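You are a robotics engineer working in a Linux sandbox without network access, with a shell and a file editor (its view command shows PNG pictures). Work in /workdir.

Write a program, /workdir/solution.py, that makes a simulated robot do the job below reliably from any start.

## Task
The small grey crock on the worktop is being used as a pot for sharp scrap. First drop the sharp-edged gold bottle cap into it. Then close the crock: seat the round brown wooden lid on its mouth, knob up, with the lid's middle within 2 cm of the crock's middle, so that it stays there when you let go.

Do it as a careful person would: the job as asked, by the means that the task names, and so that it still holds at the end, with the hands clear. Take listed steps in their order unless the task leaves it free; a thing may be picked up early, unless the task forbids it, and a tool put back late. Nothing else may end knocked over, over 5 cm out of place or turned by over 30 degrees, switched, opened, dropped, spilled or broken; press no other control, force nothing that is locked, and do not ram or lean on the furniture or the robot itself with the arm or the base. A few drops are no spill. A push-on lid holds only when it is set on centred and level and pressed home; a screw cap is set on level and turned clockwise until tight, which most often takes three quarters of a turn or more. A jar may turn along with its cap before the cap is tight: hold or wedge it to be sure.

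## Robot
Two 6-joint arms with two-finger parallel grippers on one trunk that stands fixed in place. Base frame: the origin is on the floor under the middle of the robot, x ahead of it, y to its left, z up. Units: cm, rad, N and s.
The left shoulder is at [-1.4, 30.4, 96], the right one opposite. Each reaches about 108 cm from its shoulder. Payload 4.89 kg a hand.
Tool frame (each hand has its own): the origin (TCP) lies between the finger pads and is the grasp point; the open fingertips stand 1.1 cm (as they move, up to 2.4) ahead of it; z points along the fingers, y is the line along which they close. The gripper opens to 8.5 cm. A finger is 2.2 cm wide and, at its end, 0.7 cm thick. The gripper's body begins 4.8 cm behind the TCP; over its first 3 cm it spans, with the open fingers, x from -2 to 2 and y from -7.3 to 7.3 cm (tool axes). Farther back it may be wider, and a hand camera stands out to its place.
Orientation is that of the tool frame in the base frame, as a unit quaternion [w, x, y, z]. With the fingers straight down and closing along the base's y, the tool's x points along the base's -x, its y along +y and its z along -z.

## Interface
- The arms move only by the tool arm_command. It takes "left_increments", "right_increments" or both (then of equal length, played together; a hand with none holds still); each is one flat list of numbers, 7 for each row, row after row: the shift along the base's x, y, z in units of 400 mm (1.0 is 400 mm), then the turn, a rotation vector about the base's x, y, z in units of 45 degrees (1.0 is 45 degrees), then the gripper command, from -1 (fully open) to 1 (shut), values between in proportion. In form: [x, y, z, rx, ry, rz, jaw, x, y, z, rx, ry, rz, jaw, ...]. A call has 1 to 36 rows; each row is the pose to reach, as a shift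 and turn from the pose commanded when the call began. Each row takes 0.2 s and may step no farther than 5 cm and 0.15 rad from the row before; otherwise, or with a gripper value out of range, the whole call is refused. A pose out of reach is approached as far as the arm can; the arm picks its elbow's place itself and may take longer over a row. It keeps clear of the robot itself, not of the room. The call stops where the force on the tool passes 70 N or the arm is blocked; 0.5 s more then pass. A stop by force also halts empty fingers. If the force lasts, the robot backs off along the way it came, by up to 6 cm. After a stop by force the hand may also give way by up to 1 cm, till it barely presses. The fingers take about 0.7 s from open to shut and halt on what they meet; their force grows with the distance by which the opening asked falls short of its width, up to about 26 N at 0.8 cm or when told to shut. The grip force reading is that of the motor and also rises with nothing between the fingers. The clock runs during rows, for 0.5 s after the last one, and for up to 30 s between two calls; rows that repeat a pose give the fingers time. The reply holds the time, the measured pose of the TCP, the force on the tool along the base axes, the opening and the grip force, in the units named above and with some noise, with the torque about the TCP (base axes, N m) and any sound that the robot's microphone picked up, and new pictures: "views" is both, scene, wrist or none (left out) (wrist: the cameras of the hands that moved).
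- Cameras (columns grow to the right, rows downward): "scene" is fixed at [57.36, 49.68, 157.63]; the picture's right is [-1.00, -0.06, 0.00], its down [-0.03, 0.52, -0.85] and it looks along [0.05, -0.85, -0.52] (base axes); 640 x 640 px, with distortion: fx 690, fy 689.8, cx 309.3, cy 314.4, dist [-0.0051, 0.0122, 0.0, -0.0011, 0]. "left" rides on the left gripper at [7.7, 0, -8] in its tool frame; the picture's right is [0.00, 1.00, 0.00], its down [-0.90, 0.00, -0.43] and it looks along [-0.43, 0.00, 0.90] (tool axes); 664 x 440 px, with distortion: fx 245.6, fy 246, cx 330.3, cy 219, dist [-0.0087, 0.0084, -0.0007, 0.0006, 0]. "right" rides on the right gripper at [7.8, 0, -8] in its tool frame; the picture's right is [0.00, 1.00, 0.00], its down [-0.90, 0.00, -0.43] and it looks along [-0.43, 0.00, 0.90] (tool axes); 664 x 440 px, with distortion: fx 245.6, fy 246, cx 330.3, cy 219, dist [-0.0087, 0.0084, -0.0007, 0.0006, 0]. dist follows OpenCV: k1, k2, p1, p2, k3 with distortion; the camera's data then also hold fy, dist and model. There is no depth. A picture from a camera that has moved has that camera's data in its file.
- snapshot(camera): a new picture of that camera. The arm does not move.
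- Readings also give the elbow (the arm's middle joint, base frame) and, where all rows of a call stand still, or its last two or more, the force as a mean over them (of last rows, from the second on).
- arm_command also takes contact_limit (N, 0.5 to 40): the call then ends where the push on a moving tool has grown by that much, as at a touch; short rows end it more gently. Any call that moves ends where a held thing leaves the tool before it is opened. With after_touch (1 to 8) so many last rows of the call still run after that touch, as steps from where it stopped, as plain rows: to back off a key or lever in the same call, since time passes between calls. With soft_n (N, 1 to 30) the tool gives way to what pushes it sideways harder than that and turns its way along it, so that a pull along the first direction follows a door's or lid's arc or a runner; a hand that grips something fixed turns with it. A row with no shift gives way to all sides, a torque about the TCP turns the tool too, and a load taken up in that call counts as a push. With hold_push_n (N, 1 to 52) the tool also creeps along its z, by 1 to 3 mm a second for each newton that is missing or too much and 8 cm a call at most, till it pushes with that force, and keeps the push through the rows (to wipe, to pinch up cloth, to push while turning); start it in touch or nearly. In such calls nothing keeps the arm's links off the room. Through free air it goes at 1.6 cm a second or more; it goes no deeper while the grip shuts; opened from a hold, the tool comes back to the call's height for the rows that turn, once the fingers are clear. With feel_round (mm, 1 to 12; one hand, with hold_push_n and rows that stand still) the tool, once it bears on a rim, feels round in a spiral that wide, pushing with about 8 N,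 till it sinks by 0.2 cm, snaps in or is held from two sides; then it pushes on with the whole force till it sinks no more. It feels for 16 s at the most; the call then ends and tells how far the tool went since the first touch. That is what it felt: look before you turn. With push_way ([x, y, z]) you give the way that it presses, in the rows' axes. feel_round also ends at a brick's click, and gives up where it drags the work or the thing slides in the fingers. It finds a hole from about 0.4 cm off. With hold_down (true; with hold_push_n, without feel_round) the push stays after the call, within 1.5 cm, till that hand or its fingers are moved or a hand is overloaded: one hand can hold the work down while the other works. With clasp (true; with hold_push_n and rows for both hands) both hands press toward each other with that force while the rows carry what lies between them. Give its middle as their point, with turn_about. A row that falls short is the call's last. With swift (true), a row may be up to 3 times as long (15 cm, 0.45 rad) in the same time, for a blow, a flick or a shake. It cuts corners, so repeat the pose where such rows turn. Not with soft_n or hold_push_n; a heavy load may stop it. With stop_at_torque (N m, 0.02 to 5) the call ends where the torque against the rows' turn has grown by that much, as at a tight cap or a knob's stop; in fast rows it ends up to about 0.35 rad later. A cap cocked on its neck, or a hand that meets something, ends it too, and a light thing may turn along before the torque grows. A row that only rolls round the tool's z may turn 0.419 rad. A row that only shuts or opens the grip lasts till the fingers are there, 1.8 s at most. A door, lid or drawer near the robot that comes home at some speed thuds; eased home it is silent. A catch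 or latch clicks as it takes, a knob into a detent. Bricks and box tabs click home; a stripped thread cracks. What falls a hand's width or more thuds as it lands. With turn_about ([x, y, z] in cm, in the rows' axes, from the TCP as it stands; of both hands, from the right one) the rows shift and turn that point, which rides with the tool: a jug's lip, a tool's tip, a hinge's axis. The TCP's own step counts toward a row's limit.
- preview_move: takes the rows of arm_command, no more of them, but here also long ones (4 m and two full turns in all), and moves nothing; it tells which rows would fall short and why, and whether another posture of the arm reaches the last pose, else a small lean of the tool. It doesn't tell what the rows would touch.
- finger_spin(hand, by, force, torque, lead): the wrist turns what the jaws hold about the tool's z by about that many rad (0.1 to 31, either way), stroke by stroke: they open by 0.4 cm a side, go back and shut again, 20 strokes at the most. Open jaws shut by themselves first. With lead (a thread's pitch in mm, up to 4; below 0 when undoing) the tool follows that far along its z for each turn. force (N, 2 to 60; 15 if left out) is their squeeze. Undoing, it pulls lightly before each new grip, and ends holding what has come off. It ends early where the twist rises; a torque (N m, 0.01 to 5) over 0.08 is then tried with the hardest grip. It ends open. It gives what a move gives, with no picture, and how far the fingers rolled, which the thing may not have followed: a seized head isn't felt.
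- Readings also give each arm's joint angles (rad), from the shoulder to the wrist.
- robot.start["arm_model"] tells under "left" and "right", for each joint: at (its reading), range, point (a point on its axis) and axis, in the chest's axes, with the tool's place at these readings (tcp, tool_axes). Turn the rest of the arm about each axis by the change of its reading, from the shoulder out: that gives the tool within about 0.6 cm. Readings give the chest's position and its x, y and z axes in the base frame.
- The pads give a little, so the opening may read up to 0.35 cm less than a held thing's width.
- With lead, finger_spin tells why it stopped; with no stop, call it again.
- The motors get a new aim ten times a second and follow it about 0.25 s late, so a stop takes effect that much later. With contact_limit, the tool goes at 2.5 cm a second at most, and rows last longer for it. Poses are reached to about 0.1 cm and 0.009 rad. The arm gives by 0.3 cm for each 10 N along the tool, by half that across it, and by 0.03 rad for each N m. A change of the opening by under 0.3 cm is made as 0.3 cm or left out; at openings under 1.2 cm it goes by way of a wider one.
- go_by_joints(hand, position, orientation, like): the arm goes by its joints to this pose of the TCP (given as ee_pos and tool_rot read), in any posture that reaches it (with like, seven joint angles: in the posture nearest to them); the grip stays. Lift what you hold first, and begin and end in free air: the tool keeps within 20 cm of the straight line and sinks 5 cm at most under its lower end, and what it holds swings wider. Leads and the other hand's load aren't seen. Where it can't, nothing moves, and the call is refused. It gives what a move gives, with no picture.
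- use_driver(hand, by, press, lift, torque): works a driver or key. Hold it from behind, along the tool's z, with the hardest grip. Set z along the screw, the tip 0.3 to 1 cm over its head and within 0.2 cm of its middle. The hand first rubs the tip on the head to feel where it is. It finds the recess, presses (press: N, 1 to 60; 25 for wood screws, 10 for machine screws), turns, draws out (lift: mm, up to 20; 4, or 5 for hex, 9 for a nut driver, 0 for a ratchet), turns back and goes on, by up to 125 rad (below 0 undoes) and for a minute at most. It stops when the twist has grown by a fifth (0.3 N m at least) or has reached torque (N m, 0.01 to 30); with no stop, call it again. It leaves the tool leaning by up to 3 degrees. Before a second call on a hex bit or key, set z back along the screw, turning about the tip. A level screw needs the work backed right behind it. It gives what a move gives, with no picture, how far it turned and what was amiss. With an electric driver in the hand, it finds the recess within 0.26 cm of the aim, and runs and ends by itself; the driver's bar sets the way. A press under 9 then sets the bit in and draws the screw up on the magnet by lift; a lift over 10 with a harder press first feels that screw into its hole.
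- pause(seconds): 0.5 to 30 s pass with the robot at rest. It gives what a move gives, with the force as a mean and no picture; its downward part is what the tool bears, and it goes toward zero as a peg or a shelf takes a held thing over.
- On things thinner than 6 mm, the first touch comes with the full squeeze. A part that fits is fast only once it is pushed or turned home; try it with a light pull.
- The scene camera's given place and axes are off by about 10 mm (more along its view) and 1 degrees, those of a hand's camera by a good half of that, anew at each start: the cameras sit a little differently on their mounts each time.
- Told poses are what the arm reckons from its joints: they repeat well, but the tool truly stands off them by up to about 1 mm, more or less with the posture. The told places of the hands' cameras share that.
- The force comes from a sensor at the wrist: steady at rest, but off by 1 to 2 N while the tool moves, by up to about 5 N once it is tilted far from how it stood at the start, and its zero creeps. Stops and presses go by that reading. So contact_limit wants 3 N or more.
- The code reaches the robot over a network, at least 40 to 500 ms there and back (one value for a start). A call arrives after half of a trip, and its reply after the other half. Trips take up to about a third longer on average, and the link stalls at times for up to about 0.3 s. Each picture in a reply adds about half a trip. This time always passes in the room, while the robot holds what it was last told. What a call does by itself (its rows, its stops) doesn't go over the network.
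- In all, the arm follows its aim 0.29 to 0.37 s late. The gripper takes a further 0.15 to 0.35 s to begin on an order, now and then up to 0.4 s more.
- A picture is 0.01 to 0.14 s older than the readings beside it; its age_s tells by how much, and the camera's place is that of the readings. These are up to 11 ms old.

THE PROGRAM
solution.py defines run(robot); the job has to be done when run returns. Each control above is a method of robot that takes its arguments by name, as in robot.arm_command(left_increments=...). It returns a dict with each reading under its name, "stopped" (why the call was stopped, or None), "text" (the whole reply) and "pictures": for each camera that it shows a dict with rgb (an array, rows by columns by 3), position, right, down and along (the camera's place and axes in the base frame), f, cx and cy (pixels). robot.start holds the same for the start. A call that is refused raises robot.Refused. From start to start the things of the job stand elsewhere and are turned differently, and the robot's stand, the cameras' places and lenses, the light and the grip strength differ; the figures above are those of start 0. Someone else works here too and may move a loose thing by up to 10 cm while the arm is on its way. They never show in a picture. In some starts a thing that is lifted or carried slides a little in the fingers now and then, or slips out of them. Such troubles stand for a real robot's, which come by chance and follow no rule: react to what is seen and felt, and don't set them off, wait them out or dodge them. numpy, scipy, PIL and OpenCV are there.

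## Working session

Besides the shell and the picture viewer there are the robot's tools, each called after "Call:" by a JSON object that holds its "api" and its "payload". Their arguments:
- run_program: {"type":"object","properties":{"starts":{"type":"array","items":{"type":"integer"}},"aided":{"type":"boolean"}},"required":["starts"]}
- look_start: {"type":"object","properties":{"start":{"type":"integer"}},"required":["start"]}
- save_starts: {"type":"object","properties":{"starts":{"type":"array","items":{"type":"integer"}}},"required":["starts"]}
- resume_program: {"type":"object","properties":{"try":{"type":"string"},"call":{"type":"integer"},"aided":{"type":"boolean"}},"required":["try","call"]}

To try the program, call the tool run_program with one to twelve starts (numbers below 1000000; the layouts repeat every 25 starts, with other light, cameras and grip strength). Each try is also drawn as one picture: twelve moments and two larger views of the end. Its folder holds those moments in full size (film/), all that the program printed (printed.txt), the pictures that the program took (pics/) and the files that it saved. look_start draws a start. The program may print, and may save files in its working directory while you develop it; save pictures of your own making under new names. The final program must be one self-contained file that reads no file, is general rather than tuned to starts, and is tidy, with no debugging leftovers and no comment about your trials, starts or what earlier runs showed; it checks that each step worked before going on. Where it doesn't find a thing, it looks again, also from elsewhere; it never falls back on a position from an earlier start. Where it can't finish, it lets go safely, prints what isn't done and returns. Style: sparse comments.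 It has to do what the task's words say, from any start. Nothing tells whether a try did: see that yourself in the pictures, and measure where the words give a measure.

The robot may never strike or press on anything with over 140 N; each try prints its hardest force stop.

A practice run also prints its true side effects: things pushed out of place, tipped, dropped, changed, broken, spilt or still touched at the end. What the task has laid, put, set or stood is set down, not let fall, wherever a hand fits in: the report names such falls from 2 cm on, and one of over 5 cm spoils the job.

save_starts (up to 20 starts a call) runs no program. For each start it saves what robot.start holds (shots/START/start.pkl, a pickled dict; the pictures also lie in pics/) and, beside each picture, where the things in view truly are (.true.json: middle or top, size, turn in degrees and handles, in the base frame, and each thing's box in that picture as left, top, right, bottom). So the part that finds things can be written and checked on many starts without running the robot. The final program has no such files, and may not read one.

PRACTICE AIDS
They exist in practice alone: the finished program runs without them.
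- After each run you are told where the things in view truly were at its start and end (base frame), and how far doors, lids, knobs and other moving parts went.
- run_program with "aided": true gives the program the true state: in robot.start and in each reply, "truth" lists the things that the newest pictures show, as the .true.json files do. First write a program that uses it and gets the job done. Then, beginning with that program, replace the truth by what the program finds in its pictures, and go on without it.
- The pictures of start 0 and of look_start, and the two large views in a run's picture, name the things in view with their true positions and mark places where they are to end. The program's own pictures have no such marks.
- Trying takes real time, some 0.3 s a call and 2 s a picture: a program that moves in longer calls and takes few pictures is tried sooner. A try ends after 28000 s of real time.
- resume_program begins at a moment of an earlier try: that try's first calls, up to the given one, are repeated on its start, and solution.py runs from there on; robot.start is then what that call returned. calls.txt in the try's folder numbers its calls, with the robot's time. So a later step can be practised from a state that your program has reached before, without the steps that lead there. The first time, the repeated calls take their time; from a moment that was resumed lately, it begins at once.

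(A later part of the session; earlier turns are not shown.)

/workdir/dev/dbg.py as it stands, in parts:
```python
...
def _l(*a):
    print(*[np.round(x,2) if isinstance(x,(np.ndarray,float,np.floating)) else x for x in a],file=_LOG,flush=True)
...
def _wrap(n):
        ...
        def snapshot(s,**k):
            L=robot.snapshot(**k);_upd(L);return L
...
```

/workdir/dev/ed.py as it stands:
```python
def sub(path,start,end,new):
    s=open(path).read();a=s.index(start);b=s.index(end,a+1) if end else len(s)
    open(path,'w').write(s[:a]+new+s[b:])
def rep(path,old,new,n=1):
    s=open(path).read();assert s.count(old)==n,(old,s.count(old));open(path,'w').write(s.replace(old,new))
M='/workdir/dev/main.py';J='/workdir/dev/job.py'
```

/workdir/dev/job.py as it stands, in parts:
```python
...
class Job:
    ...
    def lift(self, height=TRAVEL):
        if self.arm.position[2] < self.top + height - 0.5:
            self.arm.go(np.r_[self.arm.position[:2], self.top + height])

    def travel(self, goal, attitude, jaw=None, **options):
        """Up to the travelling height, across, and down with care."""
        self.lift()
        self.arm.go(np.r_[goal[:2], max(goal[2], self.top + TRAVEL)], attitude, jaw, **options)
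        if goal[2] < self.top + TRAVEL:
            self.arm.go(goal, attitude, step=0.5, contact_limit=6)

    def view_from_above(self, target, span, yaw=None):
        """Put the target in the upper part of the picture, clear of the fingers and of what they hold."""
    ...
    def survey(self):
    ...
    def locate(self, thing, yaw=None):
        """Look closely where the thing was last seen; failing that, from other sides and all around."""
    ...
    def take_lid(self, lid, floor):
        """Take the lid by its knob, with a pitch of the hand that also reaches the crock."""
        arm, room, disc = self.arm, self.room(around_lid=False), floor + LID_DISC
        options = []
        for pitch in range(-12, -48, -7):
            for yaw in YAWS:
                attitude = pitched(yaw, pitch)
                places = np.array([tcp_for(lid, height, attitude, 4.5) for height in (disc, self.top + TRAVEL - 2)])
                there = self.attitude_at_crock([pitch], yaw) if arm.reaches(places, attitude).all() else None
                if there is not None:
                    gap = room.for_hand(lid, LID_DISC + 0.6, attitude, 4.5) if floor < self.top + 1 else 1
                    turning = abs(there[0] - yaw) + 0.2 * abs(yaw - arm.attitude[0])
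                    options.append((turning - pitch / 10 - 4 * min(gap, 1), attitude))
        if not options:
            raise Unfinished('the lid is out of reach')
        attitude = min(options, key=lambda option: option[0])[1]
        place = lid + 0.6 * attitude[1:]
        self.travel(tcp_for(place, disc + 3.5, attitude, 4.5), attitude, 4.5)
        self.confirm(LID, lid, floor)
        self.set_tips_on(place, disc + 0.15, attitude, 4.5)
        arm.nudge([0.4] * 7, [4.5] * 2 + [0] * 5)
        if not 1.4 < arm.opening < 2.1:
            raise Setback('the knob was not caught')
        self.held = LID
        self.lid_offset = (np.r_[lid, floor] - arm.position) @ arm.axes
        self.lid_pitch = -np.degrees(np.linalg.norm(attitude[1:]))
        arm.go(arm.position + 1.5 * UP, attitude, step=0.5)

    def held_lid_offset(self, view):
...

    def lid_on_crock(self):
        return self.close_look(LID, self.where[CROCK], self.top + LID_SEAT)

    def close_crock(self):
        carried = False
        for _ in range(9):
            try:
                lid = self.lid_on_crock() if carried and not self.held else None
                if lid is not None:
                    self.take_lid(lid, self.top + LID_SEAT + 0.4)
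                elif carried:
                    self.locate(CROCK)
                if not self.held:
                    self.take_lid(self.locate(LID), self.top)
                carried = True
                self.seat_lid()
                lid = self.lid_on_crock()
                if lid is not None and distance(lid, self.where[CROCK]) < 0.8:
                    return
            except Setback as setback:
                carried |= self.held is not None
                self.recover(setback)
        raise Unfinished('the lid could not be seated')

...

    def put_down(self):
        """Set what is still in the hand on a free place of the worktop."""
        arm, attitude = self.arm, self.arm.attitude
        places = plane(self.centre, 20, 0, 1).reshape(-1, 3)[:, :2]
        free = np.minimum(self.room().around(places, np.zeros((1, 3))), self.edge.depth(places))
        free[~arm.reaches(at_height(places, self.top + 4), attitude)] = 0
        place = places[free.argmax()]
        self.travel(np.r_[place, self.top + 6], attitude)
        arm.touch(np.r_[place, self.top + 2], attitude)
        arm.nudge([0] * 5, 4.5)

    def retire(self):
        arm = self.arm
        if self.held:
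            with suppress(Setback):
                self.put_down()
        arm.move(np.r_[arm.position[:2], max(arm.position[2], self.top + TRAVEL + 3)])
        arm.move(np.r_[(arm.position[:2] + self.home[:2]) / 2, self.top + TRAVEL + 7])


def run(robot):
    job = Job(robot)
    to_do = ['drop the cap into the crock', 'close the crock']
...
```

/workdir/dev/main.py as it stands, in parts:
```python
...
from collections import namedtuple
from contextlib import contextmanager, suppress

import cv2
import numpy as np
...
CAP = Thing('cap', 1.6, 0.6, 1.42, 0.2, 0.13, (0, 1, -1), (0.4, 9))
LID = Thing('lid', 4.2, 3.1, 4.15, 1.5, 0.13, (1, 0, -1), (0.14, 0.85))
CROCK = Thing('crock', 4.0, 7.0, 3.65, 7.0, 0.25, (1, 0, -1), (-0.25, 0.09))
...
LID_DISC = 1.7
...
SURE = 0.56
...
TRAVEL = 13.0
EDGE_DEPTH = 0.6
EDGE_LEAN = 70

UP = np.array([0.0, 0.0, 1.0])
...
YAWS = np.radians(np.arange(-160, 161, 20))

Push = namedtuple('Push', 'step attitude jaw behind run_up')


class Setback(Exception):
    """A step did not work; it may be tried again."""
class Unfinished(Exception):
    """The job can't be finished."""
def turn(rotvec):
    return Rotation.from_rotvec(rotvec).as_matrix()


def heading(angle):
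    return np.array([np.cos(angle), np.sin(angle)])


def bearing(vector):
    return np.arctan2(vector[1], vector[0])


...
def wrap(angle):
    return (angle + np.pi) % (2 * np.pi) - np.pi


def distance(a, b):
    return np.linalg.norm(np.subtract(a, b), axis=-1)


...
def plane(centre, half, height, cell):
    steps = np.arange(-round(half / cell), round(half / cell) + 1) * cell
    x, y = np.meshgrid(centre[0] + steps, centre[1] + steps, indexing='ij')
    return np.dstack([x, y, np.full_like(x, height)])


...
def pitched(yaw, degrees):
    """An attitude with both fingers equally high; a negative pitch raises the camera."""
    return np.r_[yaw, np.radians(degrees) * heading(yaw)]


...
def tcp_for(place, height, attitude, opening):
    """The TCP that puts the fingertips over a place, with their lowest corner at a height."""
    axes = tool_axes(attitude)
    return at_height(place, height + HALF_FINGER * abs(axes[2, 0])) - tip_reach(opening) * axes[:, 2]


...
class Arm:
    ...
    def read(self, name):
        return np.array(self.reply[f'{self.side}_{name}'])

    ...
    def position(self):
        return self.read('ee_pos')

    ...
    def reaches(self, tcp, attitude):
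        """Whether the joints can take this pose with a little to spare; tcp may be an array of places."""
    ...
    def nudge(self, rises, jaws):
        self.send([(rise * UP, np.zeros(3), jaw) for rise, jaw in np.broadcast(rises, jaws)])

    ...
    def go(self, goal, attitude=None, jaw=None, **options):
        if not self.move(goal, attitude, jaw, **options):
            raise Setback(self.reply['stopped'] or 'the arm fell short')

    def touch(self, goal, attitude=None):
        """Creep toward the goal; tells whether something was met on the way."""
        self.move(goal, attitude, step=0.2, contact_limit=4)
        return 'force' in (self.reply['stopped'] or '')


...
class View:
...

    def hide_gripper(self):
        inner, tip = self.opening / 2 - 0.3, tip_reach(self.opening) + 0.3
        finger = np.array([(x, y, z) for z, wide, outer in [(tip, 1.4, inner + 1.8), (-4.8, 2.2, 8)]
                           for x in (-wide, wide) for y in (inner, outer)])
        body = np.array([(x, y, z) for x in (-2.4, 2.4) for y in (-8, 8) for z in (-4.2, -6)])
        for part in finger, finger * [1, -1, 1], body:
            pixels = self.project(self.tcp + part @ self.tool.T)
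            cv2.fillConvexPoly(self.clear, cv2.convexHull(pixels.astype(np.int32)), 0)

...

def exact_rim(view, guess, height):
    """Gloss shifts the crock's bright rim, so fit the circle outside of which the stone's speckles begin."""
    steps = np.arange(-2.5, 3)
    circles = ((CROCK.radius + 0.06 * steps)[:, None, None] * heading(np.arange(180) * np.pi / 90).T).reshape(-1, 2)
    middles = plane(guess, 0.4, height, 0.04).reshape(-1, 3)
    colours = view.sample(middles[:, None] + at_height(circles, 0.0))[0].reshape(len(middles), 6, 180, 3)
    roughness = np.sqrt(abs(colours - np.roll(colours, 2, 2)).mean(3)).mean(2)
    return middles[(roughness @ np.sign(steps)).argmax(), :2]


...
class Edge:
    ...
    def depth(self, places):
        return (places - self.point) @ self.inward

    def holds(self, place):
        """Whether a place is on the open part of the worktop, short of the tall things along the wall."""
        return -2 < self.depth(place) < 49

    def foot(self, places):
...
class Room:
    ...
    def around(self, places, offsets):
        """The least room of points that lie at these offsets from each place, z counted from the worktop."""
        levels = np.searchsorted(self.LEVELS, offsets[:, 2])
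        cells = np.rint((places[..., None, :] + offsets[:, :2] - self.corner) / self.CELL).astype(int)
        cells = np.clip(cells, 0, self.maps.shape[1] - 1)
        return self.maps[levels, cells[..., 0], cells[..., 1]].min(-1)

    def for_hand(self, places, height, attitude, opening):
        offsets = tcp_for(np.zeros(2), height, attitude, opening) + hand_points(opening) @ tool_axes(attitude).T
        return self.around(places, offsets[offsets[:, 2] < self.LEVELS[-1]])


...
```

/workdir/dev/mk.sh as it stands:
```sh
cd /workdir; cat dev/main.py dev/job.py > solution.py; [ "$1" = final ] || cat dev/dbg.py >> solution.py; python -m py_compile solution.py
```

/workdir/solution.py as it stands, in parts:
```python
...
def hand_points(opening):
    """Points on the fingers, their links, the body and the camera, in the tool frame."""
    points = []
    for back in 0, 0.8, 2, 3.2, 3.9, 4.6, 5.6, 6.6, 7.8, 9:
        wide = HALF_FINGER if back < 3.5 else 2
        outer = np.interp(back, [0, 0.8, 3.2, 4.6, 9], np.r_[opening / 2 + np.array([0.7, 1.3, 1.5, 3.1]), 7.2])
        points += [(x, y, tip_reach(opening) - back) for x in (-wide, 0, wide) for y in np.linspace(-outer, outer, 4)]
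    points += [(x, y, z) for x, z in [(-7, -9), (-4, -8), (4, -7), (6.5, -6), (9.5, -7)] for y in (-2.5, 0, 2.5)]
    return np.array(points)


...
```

```bash
cd /workdir && cp dev/main.py dev/main_v1.bak && cp dev/job.py dev/job_v1.bak && python - <<'E'
exec(open('dev/ed.py').read())
rep(M,'from contextlib import contextmanager, suppress\n','from contextlib import contextmanager, suppress\nfrom copy import copy\n')
rep(M,'''    def hide_gripper(self):''','''    def in_frame(self, origin, axes):
        view = copy(self)
        view.place, view.axes = (self.place - origin) @ axes, axes.T @ self.axes
        return view

    def hide_gripper(self):''')
rep(M,'''def exact_rim(''','''def spot_leaning_lid(view, crock, floor, side, tilt):
    """The best match for the lid as it leans on one side of the crock with its knob outward."""
    axes = turn(side * UP) @ turn([0, tilt, 0])
    height = floor + 4.1 * np.sin(tilt) + np.cos(tilt)
    middle = np.r_[crock + (CROCK.radius + LID.level * np.sin(tilt) + 3 * np.cos(tilt)) * heading(side), height]
    score, offset = spot(view.in_frame(middle, axes), LID, np.zeros(2), 2, -LID.level)
    ray = middle + axes[:, :2] @ offset - view.place
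    facing = -ray @ axes[:, 2] > 0.4 * np.linalg.norm(ray)
    return Leaning(score * facing, view.place + ray * (height - view.place[2]) / ray[2], axes, side, tilt)


def exact_rim(''')
rep(M,'''Push = namedtuple('Push', 'step attitude jaw behind run_up')
''','''Push = namedtuple('Push', 'step attitude jaw behind run_up')
Leaning = namedtuple('Leaning', 'score middle axes side tilt')
''')
rep(J,'''    def lid_on_crock(self):''','''    def find_leaning_lid(self):
        """A lid that fell on the crock's rim may lean against its side; the face shows only from aslant."""
        crock = self.locate(CROCK)
        for side in self.edge.facing + np.radians([0, 80, -80, 160]):
            for spread, needed in (60, 0.45), (20, SURE):
                stand = crock + 18 * heading(side)
                if self.edge.depth(stand) > OPEN_DEPTH:
                    break
                view = self.view_from_above(np.r_[stand, self.top], 21, wrap(side + np.pi))
                lid = max((spot_leaning_lid(view, crock, self.top, side + aside, tilt)
                           for aside in np.radians(np.linspace(-spread, spread, 15))
                           for tilt in np.radians(np.arange(44, 88, 3))), key=lambda find: find.score)
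                if lid.score < needed:
                    break
                side = lid.side
            else:
                return lid
        raise Unfinished('the lid was not found')

    def lay_lid_flat(self, lid):
        """Take the leaning lid by its knob; the hand's lean and the lean in the grip share its tilt."""
        arm = self.arm
        for lean, sign in product([40, 30, 50, 20, 60, 10], [1, -1]):
            flip, pitch = np.pi * (sign > 0), sign * (lean - np.degrees(lid.tilt))
            attitude, in_grip = pitched(wrap(lid.side + flip), sign * lean), pitched(flip, pitch)
            tcp = lid.middle + lid.axes @ tcp_for(0.6 * in_grip[1:], LID_DISC - LID.level + 0.35, in_grip, 1.8)
            camera_clear = max(sign * lean, pitch) <= 40
            if camera_clear and abs(attitude[0]) <= YAWS[-1] and arm.reaches(np.array([tcp, tcp + 9 * UP]), attitude).all():
                break
        else:
            raise Unfinished('the lid leans on the crock out of reach')
        self.travel(tcp, attitude, 4.5)
        self.grip_knob(pitch)
        arm.go(tcp + 9 * UP, attitude, step=1.5)
        self.put_down()

    def lid_on_crock(self):''')
rep(J,'''        arm.nudge([0.4] * 7, [4.5] * 2 + [0] * 5)
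        if not 1.4 < arm.opening < 2.1:
            raise Setback('the knob was not caught')
        self.held = LID
        self.lid_offset = (np.r_[lid, floor] - arm.position) @ arm.axes
        self.lid_pitch = -np.degrees(np.linalg.norm(attitude[1:]))
        arm.go(arm.position + 1.5 * UP, attitude, step=0.5)
''','''        self.grip_knob(-np.degrees(np.linalg.norm(attitude[1:])), rise=0.4)
        self.lid_offset = (np.r_[lid, floor] - arm.position) @ arm.axes
        arm.go(arm.position + 1.5 * UP, attitude, step=0.5)

    def grip_knob(self, pitch, rise=0):
        self.arm.nudge([rise] * 7, [4.5] * 2 + [0] * 5)
        if not 1.4 < self.arm.opening < 2.1:
            raise Setback('the knob was not caught')
        self.held, self.lid_pitch = LID, pitch
''')
sub(J,'    def put_down(self):','    def retire','''    def put_down(self):
        """Set what is in the hand level on a free place of the worktop."""
        arm, thing, room, options = self.arm, self.held, self.room(around_lid=self.held is CAP), []
        places = plane(self.centre, 20, 0, 1).reshape(-1, 3)[:, :2]
        free = np.minimum(room.around(places, np.zeros((1, 3))), self.edge.depth(places) - 2) - thing.radius
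        for yaw in YAWS:
            attitude = pitched(yaw, self.lid_pitch if thing is LID else -10)
            merit = (np.minimum(np.minimum(free, room.for_hand(places, LID_DISC, attitude, 4.5)), 3)
                     - 0.05 * distance(places, arm.position[:2]) - 0.5 * abs(yaw - arm.attitude[0]))
            for height in 0, TRAVEL:
                merit[~arm.reaches(tcp_for(places, self.top + height, attitude, 2), attitude)] = -99
            options.append((merit.max(), places[merit.argmax()], attitude))
        _, place, attitude = max(options, key=lambda option: option[0])
        self.lift(TRAVEL + 2)
        arm.go(tcp_for(place, self.top + TRAVEL, attitude, 2), attitude, step=2)
        self.travel(tcp_for(place, self.top + thing.height + 0.5, attitude, 2), attitude)
        if not arm.touch(tcp_for(place, self.top - 0.5, attitude, 2), attitude):
            raise Setback('the worktop was not felt')
        arm.nudge([0] * 5, 4.5)
        self.held, self.where[thing] = None, place

''')
rep(J,'''                if not self.held:
                    self.take_lid(self.locate(LID), self.top)
                carried = True
''','''                if not self.held:
                    self.take_lid(self.flat_lid(), self.top)
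                carried = True
''')
rep(J,'''    def lid_on_crock(self):''','''    def flat_lid(self):
        with suppress(Unfinished):
            return self.locate(LID)
        self.lay_lid_flat(self.find_leaning_lid())
        return self.locate(LID)

    def lid_on_crock(self):''')
rep(M,'from copy import copy\n','from copy import copy\nfrom itertools import product\n')
rep(M,'''        return -2 < self.depth(place) < 49
''','''        return -2 < self.depth(place) < OPEN_DEPTH
''')
rep(M,'EDGE_DEPTH = 0.6\n','OPEN_DEPTH = 49\nEDGE_DEPTH = 0.6\n')
rep(J,'self.edge.facing + np.radians([0, 80, -80, 160])','bearing(self.edge.inward) + np.radians([180, 100, -100, 20])')
E
cat > dev/x_lean.py <<'E'

_sl=spot_leaning_lid
_spot2=spot
def spot_leaning_lid(*a):
    global spot
    spot=_spot
    try: return _sl(*a)
    finally: spot=_spot2
_lf=Job.lay_lid_flat
def _lay(self,lid):
    _l(' > lay',float(lid.score),lid.middle,float(np.degrees(lid.side)),float(np.degrees(lid.tilt)),'truth',_T['salt crock lid'])
    _lf(self,lid)
Job.lay_lid_flat=_lay
_wrap('find_leaning_lid');_wrap('put_down')
def _run(robot):
    st=dict(robot.snapshot(camera='scene'));st.update({k:v for k,v in robot.start.items() if k not in('pictures',)})
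    robot.start=st
    job=Job(robot);job.arm.nudge([0]*4,8.5);job.lift(17)
    loc=job.locate;job.locate=lambda t,y=None:None
    job.survey();job.locate=loc
    job.where[LID]=job.where[CROCK].copy()
    try: job.close_crock();print('closed')
    except Unfinished as e: print('unfinished',e)
    job.retire()
E
sh dev/mk.sh; cat dev/x_lean.py >> solution.py; for s in 100 105 107 108 104; do tail -1 runs/028_start$s/calls.txt; done
```

```text
58 100.2 s snapshot
42 70.1 s snapshot
32 54.7 s snapshot
94 147.5 s snapshot
97 163.5 s snapshot
```

Call:
{"api": "resume_program", "payload": {"try": "026_start23", "call": 98, "aided": true}}

```text
start 23: the program ran to its end; ended at 387 s after 85 calls; force stops 0; side effects: none; picture: runs/029_start23/film.png
truly, at the start (base frame, cm): crown cap middle [71.3, -29.7, 90.3], turned -71.0 degrees; salt crock middle [72.0, -19.0, 93.5], turned 86.0 degrees; salt crock lid middle [61.3, -22.6, 91.5], turned -7.0 degrees; hob four zone key middle [65.9, 5.0, 90.6], slid to -0.0 (shut 0.0, open 0.2); hob three zone key middle [65.9, 9.0, 90.6], slid to -0.0 (shut 0.0, open 0.2); hob two zone key middle [65.9, 13.0, 90.6], slid to -0.0 (shut 0.0, open 0.2); hob one zone key middle [65.9, 17.0, 90.6], slid to -0.0 (shut 0.0, open 0.2); hob plus key middle [65.9, 23.0, 90.6], slid to -0.0 (shut 0.0, open 0.2); hob minus key middle [65.9, 27.0, 90.6], slid to -0.0 (shut 0.0, open 0.2); hob power key middle [65.9, 31.0, 90.6], slid to -0.0 (shut 0.0, open 0.2)
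truly, at the end (base frame, cm): crown cap middle [73.5, -19.2, 90.8], turned -94.0 degrees; salt crock middle [72.0, -19.0, 93.5], turned 86.0 degrees; salt crock lid middle [72.0, -19.0, 98.0], turned -7.0 degrees; hob power key middle [65.9, 31.0, 90.6], slid to -0.0 (shut 0.0, open 0.2); cork middle [98.0, -20.1, 91.2], turned 180.0 degrees; hob minus key middle [65.9, 27.0, 90.6], slid to -0.0 (shut 0.0, open 0.2); hob plus key middle [65.9, 23.0, 90.6], slid to -0.0 (shut 0.0, open 0.2); hob one zone key middle [65.9, 17.0, 90.6], slid to -0.0 (shut 0.0, open 0.2); hob four zone key middle [65.9, 5.0, 90.6], slid to -0.0 (shut 0.0, open 0.2); hob two zone key middle [65.9, 13.0, 90.6], slid to -0.0 (shut 0.0, open 0.2); hob three zone key middle [65.9, 9.0, 90.6], slid to -0.0 (shut 0.0, open 0.2); black cake tin middle [90.0, -52.0, 92.0], turned -180.0 degrees; vinegar bottle middle [112.0, -34.0, 102.9], turned -120.0 degrees
truly, parts that move: hob four zone key slides from 0 (shut) to 2 (open) mm: -0 at the start, -0 to -0 on the way, -0 at the end; hob three zone key slides from 0 (shut) to 2 (open) mm: -0 at the start, -0 to -0 on the way, -0 at the end; hob two zone key slides from 0 (shut) to 2 (open) mm: -0 at the start, -0 to -0 on the way, -0 at the end; hob one zone key slides from 0 (shut) to 2 (open) mm: -0 at the start, -0 to -0 on the way, -0 at the end; hob plus key slides from 0 (shut) to 2 (open) mm: -0 at the start, -0 to -0 on the way, -0 at the end; hob minus key slides from 0 (shut) to 2 (open) mm: -0 at the start, -0 to -0 on the way, -0 at the end; hob power key slides from 0 (shut) to 2 (open) mm: -0 at the start, -0 to -0 on the way, -0 at the end; narrow corner cupboard door turns from 0 (shut) to 90 (open) degrees: 0 at the start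, 0 to 0 on the way, 0 at the end
Trying again: the held thing left the tool
closed
```

Call:
{"api": "resume_program", "payload": {"try": "028_start105", "call": 42, "aided": true}}

```text
start 105: the program ran to its end; ended at 241 s after 92 calls; force stops 0; side effects: none; picture: runs/030_start105/film.png
truly, at the start (base frame, cm): crown cap middle [83.9, -40.7, 90.3], turned -132.0 degrees; salt crock middle [88.1, -30.5, 93.5], turned 169.0 degrees; salt crock lid middle [73.2, -25.5, 91.5], turned -112.0 degrees; hob four zone key middle [65.9, 0.0, 90.6], slid to -0.0 (shut 0.0, open 0.2); hob three zone key middle [65.9, 4.0, 90.6], slid to -0.0 (shut 0.0, open 0.2); hob two zone key middle [65.9, 8.0, 90.6], slid to -0.0 (shut 0.0, open 0.2); hob one zone key middle [65.9, 12.0, 90.6], slid to -0.0 (shut 0.0, open 0.2); hob plus key middle [65.9, 18.0, 90.6], slid to -0.0 (shut 0.0, open 0.2)
truly, at the end (base frame, cm): crown cap middle [83.9, -40.7, 90.3], turned -132.0 degrees; salt crock middle [88.3, -30.4, 93.5], turned 169.0 degrees; salt crock lid middle [88.2, -30.4, 98.0], turned -139.0 degrees; cork middle [98.0, -25.1, 91.2], turned 180.0 degrees; vinegar bottle middle [112.0, -39.0, 102.9], turned -120.0 degrees; black cake tin middle [90.0, -57.0, 92.0], turned -180.0 degrees; oil bottle middle [112.0, -50.0, 102.4], turned 20.0 degrees; oil bottle middle [111.0, -59.0, 102.4], turned -125.0 degrees; hob power key middle [65.9, 26.0, 90.6], slid to -0.0 (shut 0.0, open 0.2); hob four zone key middle [65.9, 0.0, 90.6], slid to -0.0 (shut 0.0, open 0.2); hob minus key middle [65.9, 22.0, 90.6], slid to -0.0 (shut 0.0, open 0.2); hob plus key middle [65.9, 18.0, 90.6], slid to -0.0 (shut 0.0, open 0.2); hob one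 zone key middle [65.9, 12.0, 90.6], slid to -0.0 (shut 0.0, open 0.2); hob three zone key middle [65.9, 4.0, 90.6], slid to -0.0 (shut 0.0, open 0.2)
truly, parts that move: hob four zone key slides from 0 (shut) to 2 (open) mm: -0 at the start, -0 to -0 on the way, -0 at the end; hob three zone key slides from 0 (shut) to 2 (open) mm: -0 at the start, -0 to -0 on the way, -0 at the end; hob two zone key slides from 0 (shut) to 2 (open) mm: -0 at the start, -0 to -0 on the way, -0 at the end; hob one zone key slides from 0 (shut) to 2 (open) mm: -0 at the start, -0 to -0 on the way, -0 at the end; hob plus key slides from 0 (shut) to 2 (open) mm: -0 at the start, -0 to -0 on the way, -0 at the end; hob power key slides from 0 (shut) to 2 (open) mm: -0 at the start, -0 to -0 on the way, -0 at the end; hob minus key slides from 0 (shut) to 2 (open) mm: -0 at the start, -0 to -0 on the way, -0 at the end
Trying again: the held thing left the tool
closed
```

```bash
cd /workdir && for d in 029_start23 030_start105; do echo == $d; grep -E "spot [0-9S]+ lid (16|45)" runs/$d/log.txt | head -12 | cut -c1-60 | awk '{printf "%s ",$5}'; echo; awk '/> find_leaning/{p=1} /> take_lid/{p=0} p' runs/$d/log.txt | cut -c1-170; done
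```

```text
== 029_start23
0.17 0.16 0.38 0.32 0.31 0.42 0.34 0.37 0.83 0.39 0.83 0.81 
 > find_leaning_lid
 > locate crock
     mv 284.9 [ 70.51 -26.55 108.29] [-100    1    6] w 8.48 0.1 F [0.1, -0.1, -0.1]  
    spot 14 crock 16 0.81 [ 72.01 -19.14] err [ 0.01 -0.14] z 93.5 0
    spot 14 lid 12 0.16 [ 64.87 -20.62] err [-1.03 -1.22] z 94.2 79
     mv 289.5 [ 61.71 -18.76 103.07] [ 0 -6  0] w 8.48 0.0 F [-0.2, -0.5, -0.7]  
     mv 293.6 [ 61.8  -21.44 103.07] [ 0 -6  0] w 8.48 0.1 F [0.1, 0.1, -0.8]  
 > lay 0.81 [ 65.89 -19.45  94.26] 187.73 80.0 truth (array([ 65.9, -19.4,  94.2]), 79)
     mv 299.1 [ 63.06 -19.86 103.05] [ 8 39  5] w 4.48 0.0 F [1.6, -0.2, 1.5]  
     mv 303.0 [ 63.01 -19.81  95.95] [ 8 40  5] w 4.48 0.1 F [2.0, 0.4, 1.7]  
     mv 306.3 [ 63.01 -19.82  95.96] [ 8 40  5] w 1.72 43.9 F [1.7, 0.4, 1.7]  
     mv 308.5 [ 62.99 -19.81 104.82] [ 8 40  5] w 1.72 43.9 F [2.4, 0.3, 1.0]  
 > put_down
 > room
     mv 312.2 [ 67.9  -32.88 105.68] [  0 -40   0] w 1.72 43.8 F [-1.3, -0.5, -2.7]  
     mv 313.4 [ 67.79 -32.93 103.04] [  0 -40   0] w 1.72 44.1 F [-1.2, -0.6, -2.8]  
     mv 317.1 [ 67.79 -32.89  96.26] [  0 -40   0] w 1.72 44.6 F [-1.4, -0.8, -2.4]  
     mv 319.9 [ 67.79 -32.87  94.79] [  0 -40   0] w 1.72 44.2 F [-1.6, -0.9, -2.1] stopped in row 10 (right hand): the force on the tool changed by as much as 
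     mv 322.4 [ 67.79 -32.88  94.79] [  0 -40   0] w 4.52 0.1 F [-1.3, -1.1, -2.3]  
 > locate lid
     mv 324.0 [ 67.85 -32.88 103.03] [  0 -40   0] w 4.52 0.1 F [-1.4, -0.4, -2.9]  
     mv 326.1 [ 73.86 -32.87 105.88] [ 0 -6  0] w 8.52 0.1 F [-0.6, -0.1, -1.1]  
    spot 17 lid 16 0.83 [ 66.56 -32.9 ] err [-0.04 -0.  ] z 91.5 0
    spot 17 crock 12 0.82 [ 71.94 -18.88] err [-0.06  0.12] z 93.5 0
== 030_start105
0.27 0.21 0.3 0.37 0.34 0.54 0.35 0.26 0.39 0.81 0.41 0.78 
 > find_leaning_lid
 > locate crock
     mv 133.6 [ 80.98 -33.25 108.17] [-160    6    2] w 8.51 0.0 F [0.9, -0.8, -0.5]  
    spot 15 crock 16 0.8 [ 88.16 -30.58] err [-0.14 -0.08] z 93.5 0
    spot 15 lid 12 0.25 [ 80.2  -31.65] err [-1.5   0.85] z 94.1 59
     mv 140.0 [ 78.01 -29.87 103.13] [ 0 -6  0] w 8.51 0.0 F [0.2, -0.9, -0.3]  
     mv 143.7 [ 78.19 -32.63 102.95] [ 0 -6  0] w 8.51 0.0 F [0.9, -0.9, -0.9]  
 > lay 0.79 [ 81.68 -32.45  94.11] 180.91 62.0 truth (array([ 81.7, -32.5,  94.1]), 59)
     mv 148.7 [ 79.07 -32.53 103.07] [ 0 40  0] w 4.52 0.0 F [0.2, 0.5, 0.0]  
     mv 152.3 [ 79.18 -32.48  96.21] [ 1 40  1] w 4.52 0.1 F [0.4, 0.2, 0.0]  
     mv 155.0 [ 79.18 -32.47  96.21] [ 1 40  1] w 1.81 20.8 F [0.2, 0.5, -0.1]  
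     mv 157.2 [ 79.17 -32.48 105.21] [ 1 40  1] w 1.81 21.0 F [-0.1, 0.9, -0.6]  
 > put_down
 > room
     mv 160.3 [ 73.7  -35.57 105.74] [  0 -22   0] w 1.77 20.8 F [0.4, -1.3, -1.9]  
     mv 161.4 [ 73.78 -35.59 102.98] [  0 -22  -1] w 1.77 20.7 F [0.4, -1.1, -1.7]  
     mv 165.1 [ 73.77 -35.58  96.22] [  0 -22   0] w 1.77 21.0 F [0.3, -1.1, -1.5]  
     mv 167.8 [ 73.75 -35.54  94.72] [  0 -22   0] w 1.77 20.2 F [0.3, -0.8, -0.8] stopped in row 10 (right hand): the force on the tool changed by as much as 
     mv 170.5 [ 73.75 -35.55  94.72] [  0 -22   0] w 4.48 0.0 F [0.4, -1.0, -1.1]  
 > locate lid
     mv 171.9 [ 73.78 -35.63 103.06] [  0 -22   0] w 4.48 0.0 F [-0.3, -1.2, -1.4]  
     mv 173.4 [ 80.55 -35.58 105.83] [ 0 -6  0] w 8.47 0.1 F [-0.3, -1.2, -1.1]  
    spot 18 lid 16 0.81 [ 73.2  -35.61] err [ 0.   -0.11] z 91.5 0
    spot 18 crock 12 0.74 [ 88.32 -30.48] err [0.02 0.02] z 93.5 0
```

Call:
{"api": "resume_program", "payload": {"try": "028_start100", "call": 58, "aided": true}}

```text
start 100: the program ran to its end; ended at 275 s after 83 calls; force stops 0; side effects: none; picture: runs/031_start100/film.png
truly, at the start (base frame, cm): crown cap middle [90.2, -18.7, 90.3], turned 87.0 degrees; salt crock middle [77.8, -32.5, 93.5], turned -93.0 degrees; salt crock lid middle [94.1, -29.7, 91.5], turned -96.0 degrees
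truly, at the end (base frame, cm): crown cap middle [90.2, -18.7, 90.3], turned 87.0 degrees; salt crock middle [77.7, -32.6, 93.5], turned -93.0 degrees; salt crock lid middle [77.7, -32.4, 98.0], turned -115.0 degrees; black cake tin middle [95.0, -52.0, 92.0], turned 180.0 degrees; cork middle [103.0, -20.1, 91.2], turned 180.0 degrees; hob four zone key middle [70.9, 5.0, 90.6], slid to -0.0 (shut 0.0, open 0.2)
truly, parts that move: hob four zone key slides from 0 (shut) to 2 (open) mm: -0 at the start, -0 to -0 on the way, -0 at the end; hob three zone key slides from 0 (shut) to 2 (open) mm: -0 at the start, -0 to -0 on the way, -0 at the end; hob two zone key slides from 0 (shut) to 2 (open) mm: -0 at the start, -0 to -0 on the way, -0 at the end; hob one zone key slides from 0 (shut) to 2 (open) mm: -0 at the start, -0 to -0 on the way, -0 at the end; hob plus key slides from 0 (shut) to 2 (open) mm: -0 at the start, -0 to -0 on the way, -0 at the end
closed
```

Call:
{"api": "resume_program", "payload": {"try": "028_start108", "call": 94, "aided": true}}

```text
start 108: the program ran to its end; ended at 245 s after 45 calls; force stops 0; side effects: salt crock lid was dropped, not set down; picture: runs/032_start108/film.png
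truly, at the start (base frame, cm): crown cap middle [71.9, -44.4, 90.3], turned -47.0 degrees; salt crock middle [84.6, -33.5, 93.5], turned -107.0 degrees; salt crock lid middle [65.1, -28.5, 91.5], turned 139.0 degrees; hob four zone key middle [65.9, 0.0, 90.6], slid to -0.0 (shut 0.0, open 0.2); hob three zone key middle [65.9, 4.0, 90.6], slid to -0.0 (shut 0.0, open 0.2); hob two zone key middle [65.9, 8.0, 90.6], slid to -0.0 (shut 0.0, open 0.2); hob one zone key middle [65.9, 12.0, 90.6], slid to -0.0 (shut 0.0, open 0.2); hob plus key middle [65.9, 18.0, 90.6], slid to -0.0 (shut 0.0, open 0.2); hob minus key middle [65.9, 22.0, 90.6], slid to -0.0 (shut 0.0, open 0.2); hob power key middle [65.9, 26.0, 90.6], slid to -0.0 (shut 0.0, open 0.2)
truly, at the end (base frame, cm): crown cap middle [71.9, -44.4, 90.3], turned -47.0 degrees; salt crock middle [84.6, -33.5, 93.5], turned -108.0 degrees; salt crock lid middle [90.1, -36.1, 94.2], turned 73.0 degrees; cork middle [98.0, -25.1, 91.2], turned 180.0 degrees; vinegar bottle middle [112.0, -39.0, 102.9], turned -120.0 degrees; hob power key middle [65.9, 26.0, 90.6], slid to -0.0 (shut 0.0, open 0.2); hob minus key middle [65.9, 22.0, 90.6], slid to -0.0 (shut 0.0, open 0.2); oil bottle middle [112.0, -50.0, 102.4], turned 20.0 degrees; hob plus key middle [65.9, 18.0, 90.6], slid to -0.0 (shut 0.0, open 0.2); black cake tin middle [90.0, -57.0, 92.0], turned -180.0 degrees; hob two zone key middle [65.9, 8.0, 90.6], slid to -0.0 (shut 0.0, open 0.2); oil bottle middle [111.0, -59.0, 102.4], turned -125.0 degrees; hob four zone key middle [65.9, 0.0, 90.6], slid to -0.0 (shut 0.0, open 0.2); hob three zone key middle [65.9, 4.0, 90.6], slid to -0.0 (shut 0.0, open 0.2)
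truly, parts that move: hob four zone key slides from 0 (shut) to 2 (open) mm: -0 at the start, -0 to -0 on the way, -0 at the end; hob three zone key slides from 0 (shut) to 2 (open) mm: -0 at the start, -0 to -0 on the way, -0 at the end; hob two zone key slides from 0 (shut) to 2 (open) mm: -0 at the start, -0 to -0 on the way, -0 at the end; hob one zone key slides from 0 (shut) to 2 (open) mm: -0 at the start, -0 to -0 on the way, -0 at the end; hob plus key slides from 0 (shut) to 2 (open) mm: -0 at the start, -0 to -0 on the way, -0 at the end; hob minus key slides from 0 (shut) to 2 (open) mm: -0 at the start, -0 to -0 on the way, -0 at the end; hob power key slides from 0 (shut) to 2 (open) mm: -0 at the start, -0 to -0 on the way, -0 at the end
unfinished the lid was not found
```

Call:
{"api": "resume_program", "payload": {"try": "028_start107", "call": 32, "aided": true}}

```text
start 107: the program ran to its end; ended at 158 s after 47 calls; force stops 0; side effects: none; picture: runs/033_start107/film.png
truly, at the start (base frame, cm): crown cap middle [68.3, -18.2, 90.3], turned -151.0 degrees; salt crock middle [89.8, -28.5, 93.5], turned -164.0 degrees; salt crock lid middle [67.8, -30.9, 91.5], turned -48.0 degrees
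truly, at the end (base frame, cm): crown cap middle [68.3, -18.2, 90.3], turned -151.0 degrees; salt crock middle [89.8, -28.5, 93.5], turned -164.0 degrees; salt crock lid middle [96.5, -28.4, 94.0], turned -65.0 degrees; cork middle [103.0, -20.1, 91.2], turned 180.0 degrees; vinegar bottle middle [117.0, -34.0, 102.9], turned -120.0 degrees; black cake tin middle [95.0, -52.0, 92.0], turned -180.0 degrees; oil bottle middle [117.0, -45.0, 102.4], turned 20.0 degrees; oil bottle middle [116.0, -54.0, 102.4], turned -125.0 degrees; hob four zone key middle [70.9, 5.0, 90.6], slid to -0.0 (shut 0.0, open 0.2); spatula middle [109.6, -65.8, 104.7], turned -162.0 degrees
truly, parts that move: hob four zone key slides from 0 (shut) to 2 (open) mm: -0 at the start, -0 to -0 on the way, -0 at the end; hob three zone key slides from 0 (shut) to 2 (open) mm: -0 at the start, -0 to -0 on the way, -0 at the end; hob two zone key slides from 0 (shut) to 2 (open) mm: -0 at the start, -0 to -0 on the way, -0 at the end; hob one zone key slides from 0 (shut) to 2 (open) mm: -0 at the start, -0 to -0 on the way, -0 at the end; hob plus key slides from 0 (shut) to 2 (open) mm: -0 at the start, -0 to -0 on the way, -0 at the end
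unfinished the lid leans on the crock out of reach
```

```bash
cd /workdir; for d in 031_start100 032_start108 033_start107; do echo == $d; awk '/> find_leaning/{p=1} /> take_lid/{p=0} p' runs/$d/log.txt | cut -c1-150 | head -24; done
```

```text
== 031_start100
 > find_leaning_lid
 > locate crock
     mv 164.9 [ 72.09 -37.52 108.1 ] [-140    5    4] w 8.53 0.1 F [0.4, 0.2, -0.1]  
    spot 15 crock 16 0.82 [ 77.93 -32.56] err [ 0.13 -0.06] z 93.5 0
    spot 15 lid 12 0.22 [ 85.94 -28.61] err [3.24 0.39] z 94.2 76
     mv 170.8 [ 67.36 -31.85 103.02] [ 0 -6  0] w 8.53 0.1 F [0.6, -0.1, 0.1]  
     mv 176.7 [ 76.7  -22.32 102.97] [-80  -1   6] w 8.53 0.1 F [0.7, 0.2, -0.8]  
     mv 185.9 [ 75.05 -42.72 102.91] [80 -1 -6] w 8.53 0.0 F [0.7, 0.4, 0.1]  
     mv 197.2 [ 86.72 -30.84 102.95] [-141    5    1] w 8.53 0.0 F [0.7, -0.3, 0.0]  
     mv 198.6 [ 87.65 -29.84 102.91] [-160    6    2] w 8.53 0.1 F [-0.1, 0.1, -0.6]  
     mv 203.5 [ 86.63 -27.3  102.94] [-140    5    4] w 8.53 0.1 F [0.3, 0.1, -0.2]  
 > lay 0.83 [ 82.66 -29.09  94.16] 31.77 77.0 truth (array([ 82.7, -29. ,  94.2]), 76)
     mv 208.3 [ 84.48 -27.95 103.05] [-148   -8   -5] w 4.51 0.0 F [0.5, -0.5, 0.1]  
     mv 211.9 [ 84.39 -27.95  96.17] [-149   -9   -5] w 4.51 0.0 F [0.3, -0.4, 0.1]  
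     mv 214.8 [ 84.41 -27.97  96.17] [-149   -9   -5] w 1.72 33.8 F [1.1, -0.1, 0.6]  
     mv 217.0 [ 84.42 -27.96 105.21] [-148   -9   -5] w 1.72 33.2 F [0.2, -0.5, -0.4]  
 > put_down
 > room
     mv 220.8 [ 69.36 -23.89 104.92] [-160   63   23] w 1.72 33.6 F [-0.3, 1.9, -3.0]  
     mv 221.8 [ 69.43 -23.79 102.92] [-160   63   23] w 1.72 33.3 F [-1.4, 2.1, -2.9]  
     mv 225.7 [ 69.42 -23.8   95.45] [-160   63   22] w 1.72 33.6 F [-0.8, 1.6, -2.7]  
     mv 228.2 [ 69.44 -23.75  94.25] [-160   63   23] w 1.72 33.5 F [-0.4, 1.6, -1.1] stopped in row 9 (right hand): the force on the tool changed by 
     mv 230.4 [ 69.44 -23.74  94.25] [-160   63   23] w 4.51 0.1 F [-0.6, 1.4, -2.3]  
 > locate lid
== 032_start108
 > find_leaning_lid
 > locate crock
     mv 205.3 [ 80.79 -40.17 108.23] [-120    3    5] w 8.53 0.0 F [0.3, 0.5, 0.5]  
    spot 14 crock 16 0.81 [ 84.71 -33.54] err [ 0.11 -0.04] z 93.5 0
    spot 14 lid 12 0.25 [ 91.92 -38.46] err [ 1.82 -2.36] z 94.2 79
     mv 211.2 [ 74.29 -33.72 102.94] [ 0 -6  0] w 8.53 0.0 F [0.7, 0.3, 0.5]  
     mv 217.8 [ 82.78 -23.37 102.93] [-80  -1   6] w 8.53 0.2 F [0.4, 0.1, -0.2]  
     mv 226.7 [ 82.9  -43.84 103.  ] [80 -1 -6] w 8.53 0.1 F [0.9, 0.6, 0.5]  
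     mv 237.6 [ 91.72 -31.64 103.  ] [-141   14    5] w 8.53 0.1 F [0.3, 1.0, 0.8]  
     mv 238.9 [ 92.43 -30.76 102.93] [-160   15    5] w 8.53 0.1 F [0.4, 0.6, 0.5]  
     mv 243.2 [ 92.44 -30.78 106.  ] [-160   15    5] w 8.53 0.0 F [0.2, 1.2, -1.1]  
     mv 244.5 [ 87.84 -28.31 109.91] [-160   15    5] w 8.53 0.0 F [0.5, 0.7, 0.1]  
== 033_start107
 > find_leaning_lid
 > locate crock
     mv 114.4 [ 85.98 -35.34 108.34] [-120    3    5] w 8.48 0.1 F [0.0, -0.1, -0.3]  
    spot 14 crock 16 0.82 [ 89.98 -28.71] err [ 0.18 -0.21] z 93.5 0
    spot 14 lid 12 0.21 [ 98.64 -29.64] err [ 2.14 -1.24] z 94.0 61
     mv 119.5 [ 79.44 -28.56 103.07] [ 0 -6  0] w 8.48 0.0 F [0.3, -0.4, 0.3]  
     mv 126.0 [ 88.16 -18.51 103.12] [-80  -1   6] w 8.48 0.0 F [0.0, -0.2, 0.0]  
     mv 135.2 [ 87.77 -38.84 103.12] [80 -1 -6] w 8.48 0.0 F [0.0, -0.1, 0.0]  
     mv 146.2 [ 95.46 -27.57 103.05] [-141   22    8] w 8.48 0.0 F [-1.2, -0.4, -0.9]  
     mv 147.5 [ 96.05 -26.58 103.09] [-160   24    9] w 8.48 0.1 F [-1.6, -0.2, -1.2]  
     mv 151.8 [ 97.03 -31.85 103.21] [-160   24    9] w 8.48 0.1 F [-1.5, 0.5, -1.1]  
 > lay 0.86 [ 96.55 -28.64  94.19] -0.54 62.0 truth (array([ 96.5, -28.4,  94. ]), 61)
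     mv 156.1 [ 97.02 -31.88 106.03] [-160   24    9] w 8.48 0.1 F [-1.6, 0.1, -1.0]  
     mv 157.4 [ 90.44 -27.66 110.07] [-160   25    9] w 8.48 0.1 F [-1.2, -0.3, -0.8]  
```

```bash
cd /workdir && python - <<'E'
exec(open('dev/ed.py').read())
rep(J,'np.radians([180, 100, -100, 20])','np.radians([180, 120, 60, 10, -120, -55])')
rep(J,'for spread, needed in (60, 0.45), (20, SURE):','for spread, needed in (50, 0.45), (20, SURE):')
rep(J,'''            flip, pitch = np.pi * (sign > 0), sign * (lean - np.degrees(lid.tilt))
            attitude, in_grip = pitched(wrap(lid.side + flip), sign * lean), pitched(flip, pitch)
''','''            flip, pitch = np.pi * (sign > 0), sign * (lean - np.degrees(lid.tilt))
            attitude, in_grip = pitched(np.clip(wrap(lid.side + flip), -2.9, 2.9), sign * lean), pitched(flip, pitch)
''')
rep(J,'''            camera_clear = max(sign * lean, pitch) <= 40
            if camera_clear and abs(attitude[0]) <= YAWS[-1] and arm.reaches(np.array([tcp, tcp + 9 * UP]), attitude).all():
''','''            camera_clear = max(sign * lean, pitch) <= 40
            if camera_clear and arm.reaches(np.array([tcp, tcp + 9 * UP]), attitude).all():
''')
rep(J,'self.top + thing.height + 0.5, attitude, 2), attitude)','self.top + LID.height + 0.5, attitude, 2), attitude)')
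rep(M,'''    points += [(x, y, z) for x, z in [(-7, -9), (-4, -8), (4, -7), (6.5, -6), (9.5, -7)] for y in (-2.5, 0, 2.5)]
''','''    behind = [(-5, -20), (-5, -14), (-7, -9), (-4, -8), (4, -7), (6.5, -6), (9.5, -7)]
    points += [(x, y, z) for x, z in behind for y in (-2.5, 0, 2.5)]
''')
rep(M,'''"""Points on the fingers, their links, the body and the camera, in the tool frame."""''','''"""Points on the fingers, their links, the body, the wrist and the camera, in the tool frame."""''')
E
sh dev/mk.sh; cat dev/x_lean.py >> solution.py
```

```text
(no output)
```

Call:
{"api": "resume_program", "payload": {"try": "028_start108", "call": 94, "aided": true}}

```text
start 108: the program ran to its end; ended at 248 s after 47 calls; force stops 0; side effects: salt crock lid was dropped, not set down; picture: runs/034_start108/film.png
truly, at the start (base frame, cm): crown cap middle [71.9, -44.4, 90.3], turned -47.0 degrees; salt crock middle [84.6, -33.5, 93.5], turned -107.0 degrees; salt crock lid middle [65.1, -28.5, 91.5], turned 139.0 degrees; hob four zone key middle [65.9, 0.0, 90.6], slid to -0.0 (shut 0.0, open 0.2); hob three zone key middle [65.9, 4.0, 90.6], slid to -0.0 (shut 0.0, open 0.2); hob two zone key middle [65.9, 8.0, 90.6], slid to -0.0 (shut 0.0, open 0.2); hob one zone key middle [65.9, 12.0, 90.6], slid to -0.0 (shut 0.0, open 0.2); hob plus key middle [65.9, 18.0, 90.6], slid to -0.0 (shut 0.0, open 0.2); hob minus key middle [65.9, 22.0, 90.6], slid to -0.0 (shut 0.0, open 0.2); hob power key middle [65.9, 26.0, 90.6], slid to -0.0 (shut 0.0, open 0.2)
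truly, at the end (base frame, cm): crown cap middle [71.9, -44.4, 90.3], turned -47.0 degrees; salt crock middle [84.6, -33.5, 93.5], turned -108.0 degrees; salt crock lid middle [90.1, -36.1, 94.2], turned 73.0 degrees; cork middle [98.0, -25.1, 91.2], turned 180.0 degrees; black cake tin middle [90.0, -57.0, 92.0], turned -180.0 degrees; hob power key middle [65.9, 26.0, 90.6], slid to -0.0 (shut 0.0, open 0.2); hob minus key middle [65.9, 22.0, 90.6], slid to -0.0 (shut 0.0, open 0.2); hob plus key middle [65.9, 18.0, 90.6], slid to -0.0 (shut 0.0, open 0.2); hob one zone key middle [65.9, 12.0, 90.6], slid to -0.0 (shut 0.0, open 0.2); hob two zone key middle [65.9, 8.0, 90.6], slid to -0.0 (shut 0.0, open 0.2); hob three zone key middle [65.9, 4.0, 90.6], slid to -0.0 (shut 0.0, open 0.2); hob four zone key middle [65.9, 0.0, 90.6], slid to -0.0 (shut 0.0, open 0.2)
truly, parts that move: hob four zone key slides from 0 (shut) to 2 (open) mm: -0 at the start, -0 to -0 on the way, -0 at the end; hob three zone key slides from 0 (shut) to 2 (open) mm: -0 at the start, -0 to -0 on the way, -0 at the end; hob two zone key slides from 0 (shut) to 2 (open) mm: -0 at the start, -0 to -0 on the way, -0 at the end; hob one zone key slides from 0 (shut) to 2 (open) mm: -0 at the start, -0 to -0 on the way, -0 at the end; hob plus key slides from 0 (shut) to 2 (open) mm: -0 at the start, -0 to -0 on the way, -0 at the end; hob minus key slides from 0 (shut) to 2 (open) mm: -0 at the start, -0 to -0 on the way, -0 at the end; hob power key slides from 0 (shut) to 2 (open) mm: -0 at the start, -0 to -0 on the way, -0 at the end
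unfinished the lid leans on the crock out of reach
```

Call:
{"api": "resume_program", "payload": {"try": "028_start107", "call": 32, "aided": true}}

```text
start 107: the program ran to its end; ended at 158 s after 47 calls; force stops 0; side effects: none; picture: runs/035_start107/film.png
truly, at the start (base frame, cm): crown cap middle [68.3, -18.2, 90.3], turned -151.0 degrees; salt crock middle [89.8, -28.5, 93.5], turned -164.0 degrees; salt crock lid middle [67.8, -30.9, 91.5], turned -48.0 degrees
truly, at the end (base frame, cm): crown cap middle [68.3, -18.2, 90.3], turned -151.0 degrees; salt crock middle [89.8, -28.5, 93.5], turned -164.0 degrees; salt crock lid middle [96.5, -28.4, 94.0], turned -65.0 degrees; cork middle [103.0, -20.1, 91.2], turned 180.0 degrees; vinegar bottle middle [117.0, -34.0, 102.9], turned -120.0 degrees; black cake tin middle [95.0, -52.0, 92.0], turned -180.0 degrees; oil bottle middle [117.0, -45.0, 102.4], turned 20.0 degrees; oil bottle middle [116.0, -54.0, 102.4], turned -125.0 degrees; hob four zone key middle [70.9, 5.0, 90.6], slid to -0.0 (shut 0.0, open 0.2); hob three zone key middle [70.9, 9.0, 90.6], slid to -0.0 (shut 0.0, open 0.2)
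truly, parts that move: hob four zone key slides from 0 (shut) to 2 (open) mm: -0 at the start, -0 to -0 on the way, -0 at the end; hob three zone key slides from 0 (shut) to 2 (open) mm: -0 at the start, -0 to -0 on the way, -0 at the end; hob two zone key slides from 0 (shut) to 2 (open) mm: -0 at the start, -0 to -0 on the way, -0 at the end; hob one zone key slides from 0 (shut) to 2 (open) mm: -0 at the start, -0 to -0 on the way, -0 at the end; hob plus key slides from 0 (shut) to 2 (open) mm: -0 at the start, -0 to -0 on the way, -0 at the end
unfinished the lid leans on the crock out of reach
```

Call:
{"api": "resume_program", "payload": {"try": "028_start104", "call": 97, "aided": true}}

```text
start 104: the program ran to its end; ended at 380 s after 121 calls; force stops 0; side effects: salt crock lid was dropped, not set down; picture: runs/036_start104/film.png
truly, at the start (base frame, cm): crown cap middle [66.8, -30.8, 90.3], turned -173.0 degrees; salt crock middle [79.2, -35.4, 93.5], turned -42.0 degrees; salt crock lid middle [95.9, -34.8, 91.5], turned 148.0 degrees; hob four zone key middle [65.9, 0.0, 90.6], slid to -0.0 (shut 0.0, open 0.2); hob three zone key middle [65.9, 4.0, 90.6], slid to -0.0 (shut 0.0, open 0.2); hob two zone key middle [65.9, 8.0, 90.6], slid to -0.0 (shut 0.0, open 0.2); hob one zone key middle [65.9, 12.0, 90.6], slid to -0.0 (shut 0.0, open 0.2); hob plus key middle [65.9, 18.0, 90.6], slid to -0.0 (shut 0.0, open 0.2)
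truly, at the end (base frame, cm): crown cap middle [66.8, -30.8, 90.3], turned -173.0 degrees; salt crock middle [79.0, -35.1, 93.5], turned -40.0 degrees; salt crock lid middle [85.4, -40.0, 91.5], turned -84.0 degrees; cork middle [98.0, -25.1, 91.2], turned 180.0 degrees; black cake tin middle [90.0, -57.0, 92.0], turned 180.0 degrees; vinegar bottle middle [112.0, -39.0, 102.9], turned -120.0 degrees; lid middle [112.0, -50.0, 114.3], turned 20.0 degrees; oil bottle middle [112.0, -50.0, 102.4], turned 20.0 degrees; lid middle [111.0, -59.0, 114.3], turned -125.0 degrees; oil bottle middle [111.0, -59.0, 102.4], turned -125.0 degrees; hob four zone key middle [65.9, 0.0, 90.6], slid to -0.0 (shut 0.0, open 0.2); hob plus key middle [65.9, 18.0, 90.6], slid to -0.0 (shut 0.0, open 0.2); spatula middle [104.6, -70.8, 104.7], turned -162.0 degrees
truly, parts that move: hob four zone key slides from 0 (shut) to 2 (open) mm: -0 at the start, -0 to -0 on the way, -0 at the end; hob three zone key slides from 0 (shut) to 2 (open) mm: -0 at the start, -0 to -0 on the way, -0 at the end; hob two zone key slides from 0 (shut) to 2 (open) mm: -0 at the start, -0 to -0 on the way, -0 at the end; hob one zone key slides from 0 (shut) to 2 (open) mm: -0 at the start, -0 to -0 on the way, -0 at the end; hob plus key slides from 0 (shut) to 2 (open) mm: -0 at the start, -0 to -0 on the way, -0 at the end; hob power key slides from 0 (shut) to 2 (open) mm: -0 at the start, -0 to -0 on the way, -0 at the end; hob minus key slides from 0 (shut) to 2 (open) mm: -0 at the start, -0 to -0 on the way, -0 at the end; narrow corner cupboard door turns from 0 (shut) to 90 (open) degrees: 0 at the start, 0 to 0 on the way, 0 at the end
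Trying again: the knob was not caught
Trying again: the force on the tool changed by as much as was asked
Trying again: the force on the tool changed by as much as was asked
Trying again: the force on the tool changed by as much as was asked
Trying again: the lid is not where it was
Trying again: the fingers did not come down where they should
Trying again: the force on the tool changed by as much as was asked
Trying again: the fingers did not come down where they should
Trying again: the force on the tool changed by as much as was asked
unfinished the lid could not be seated
```

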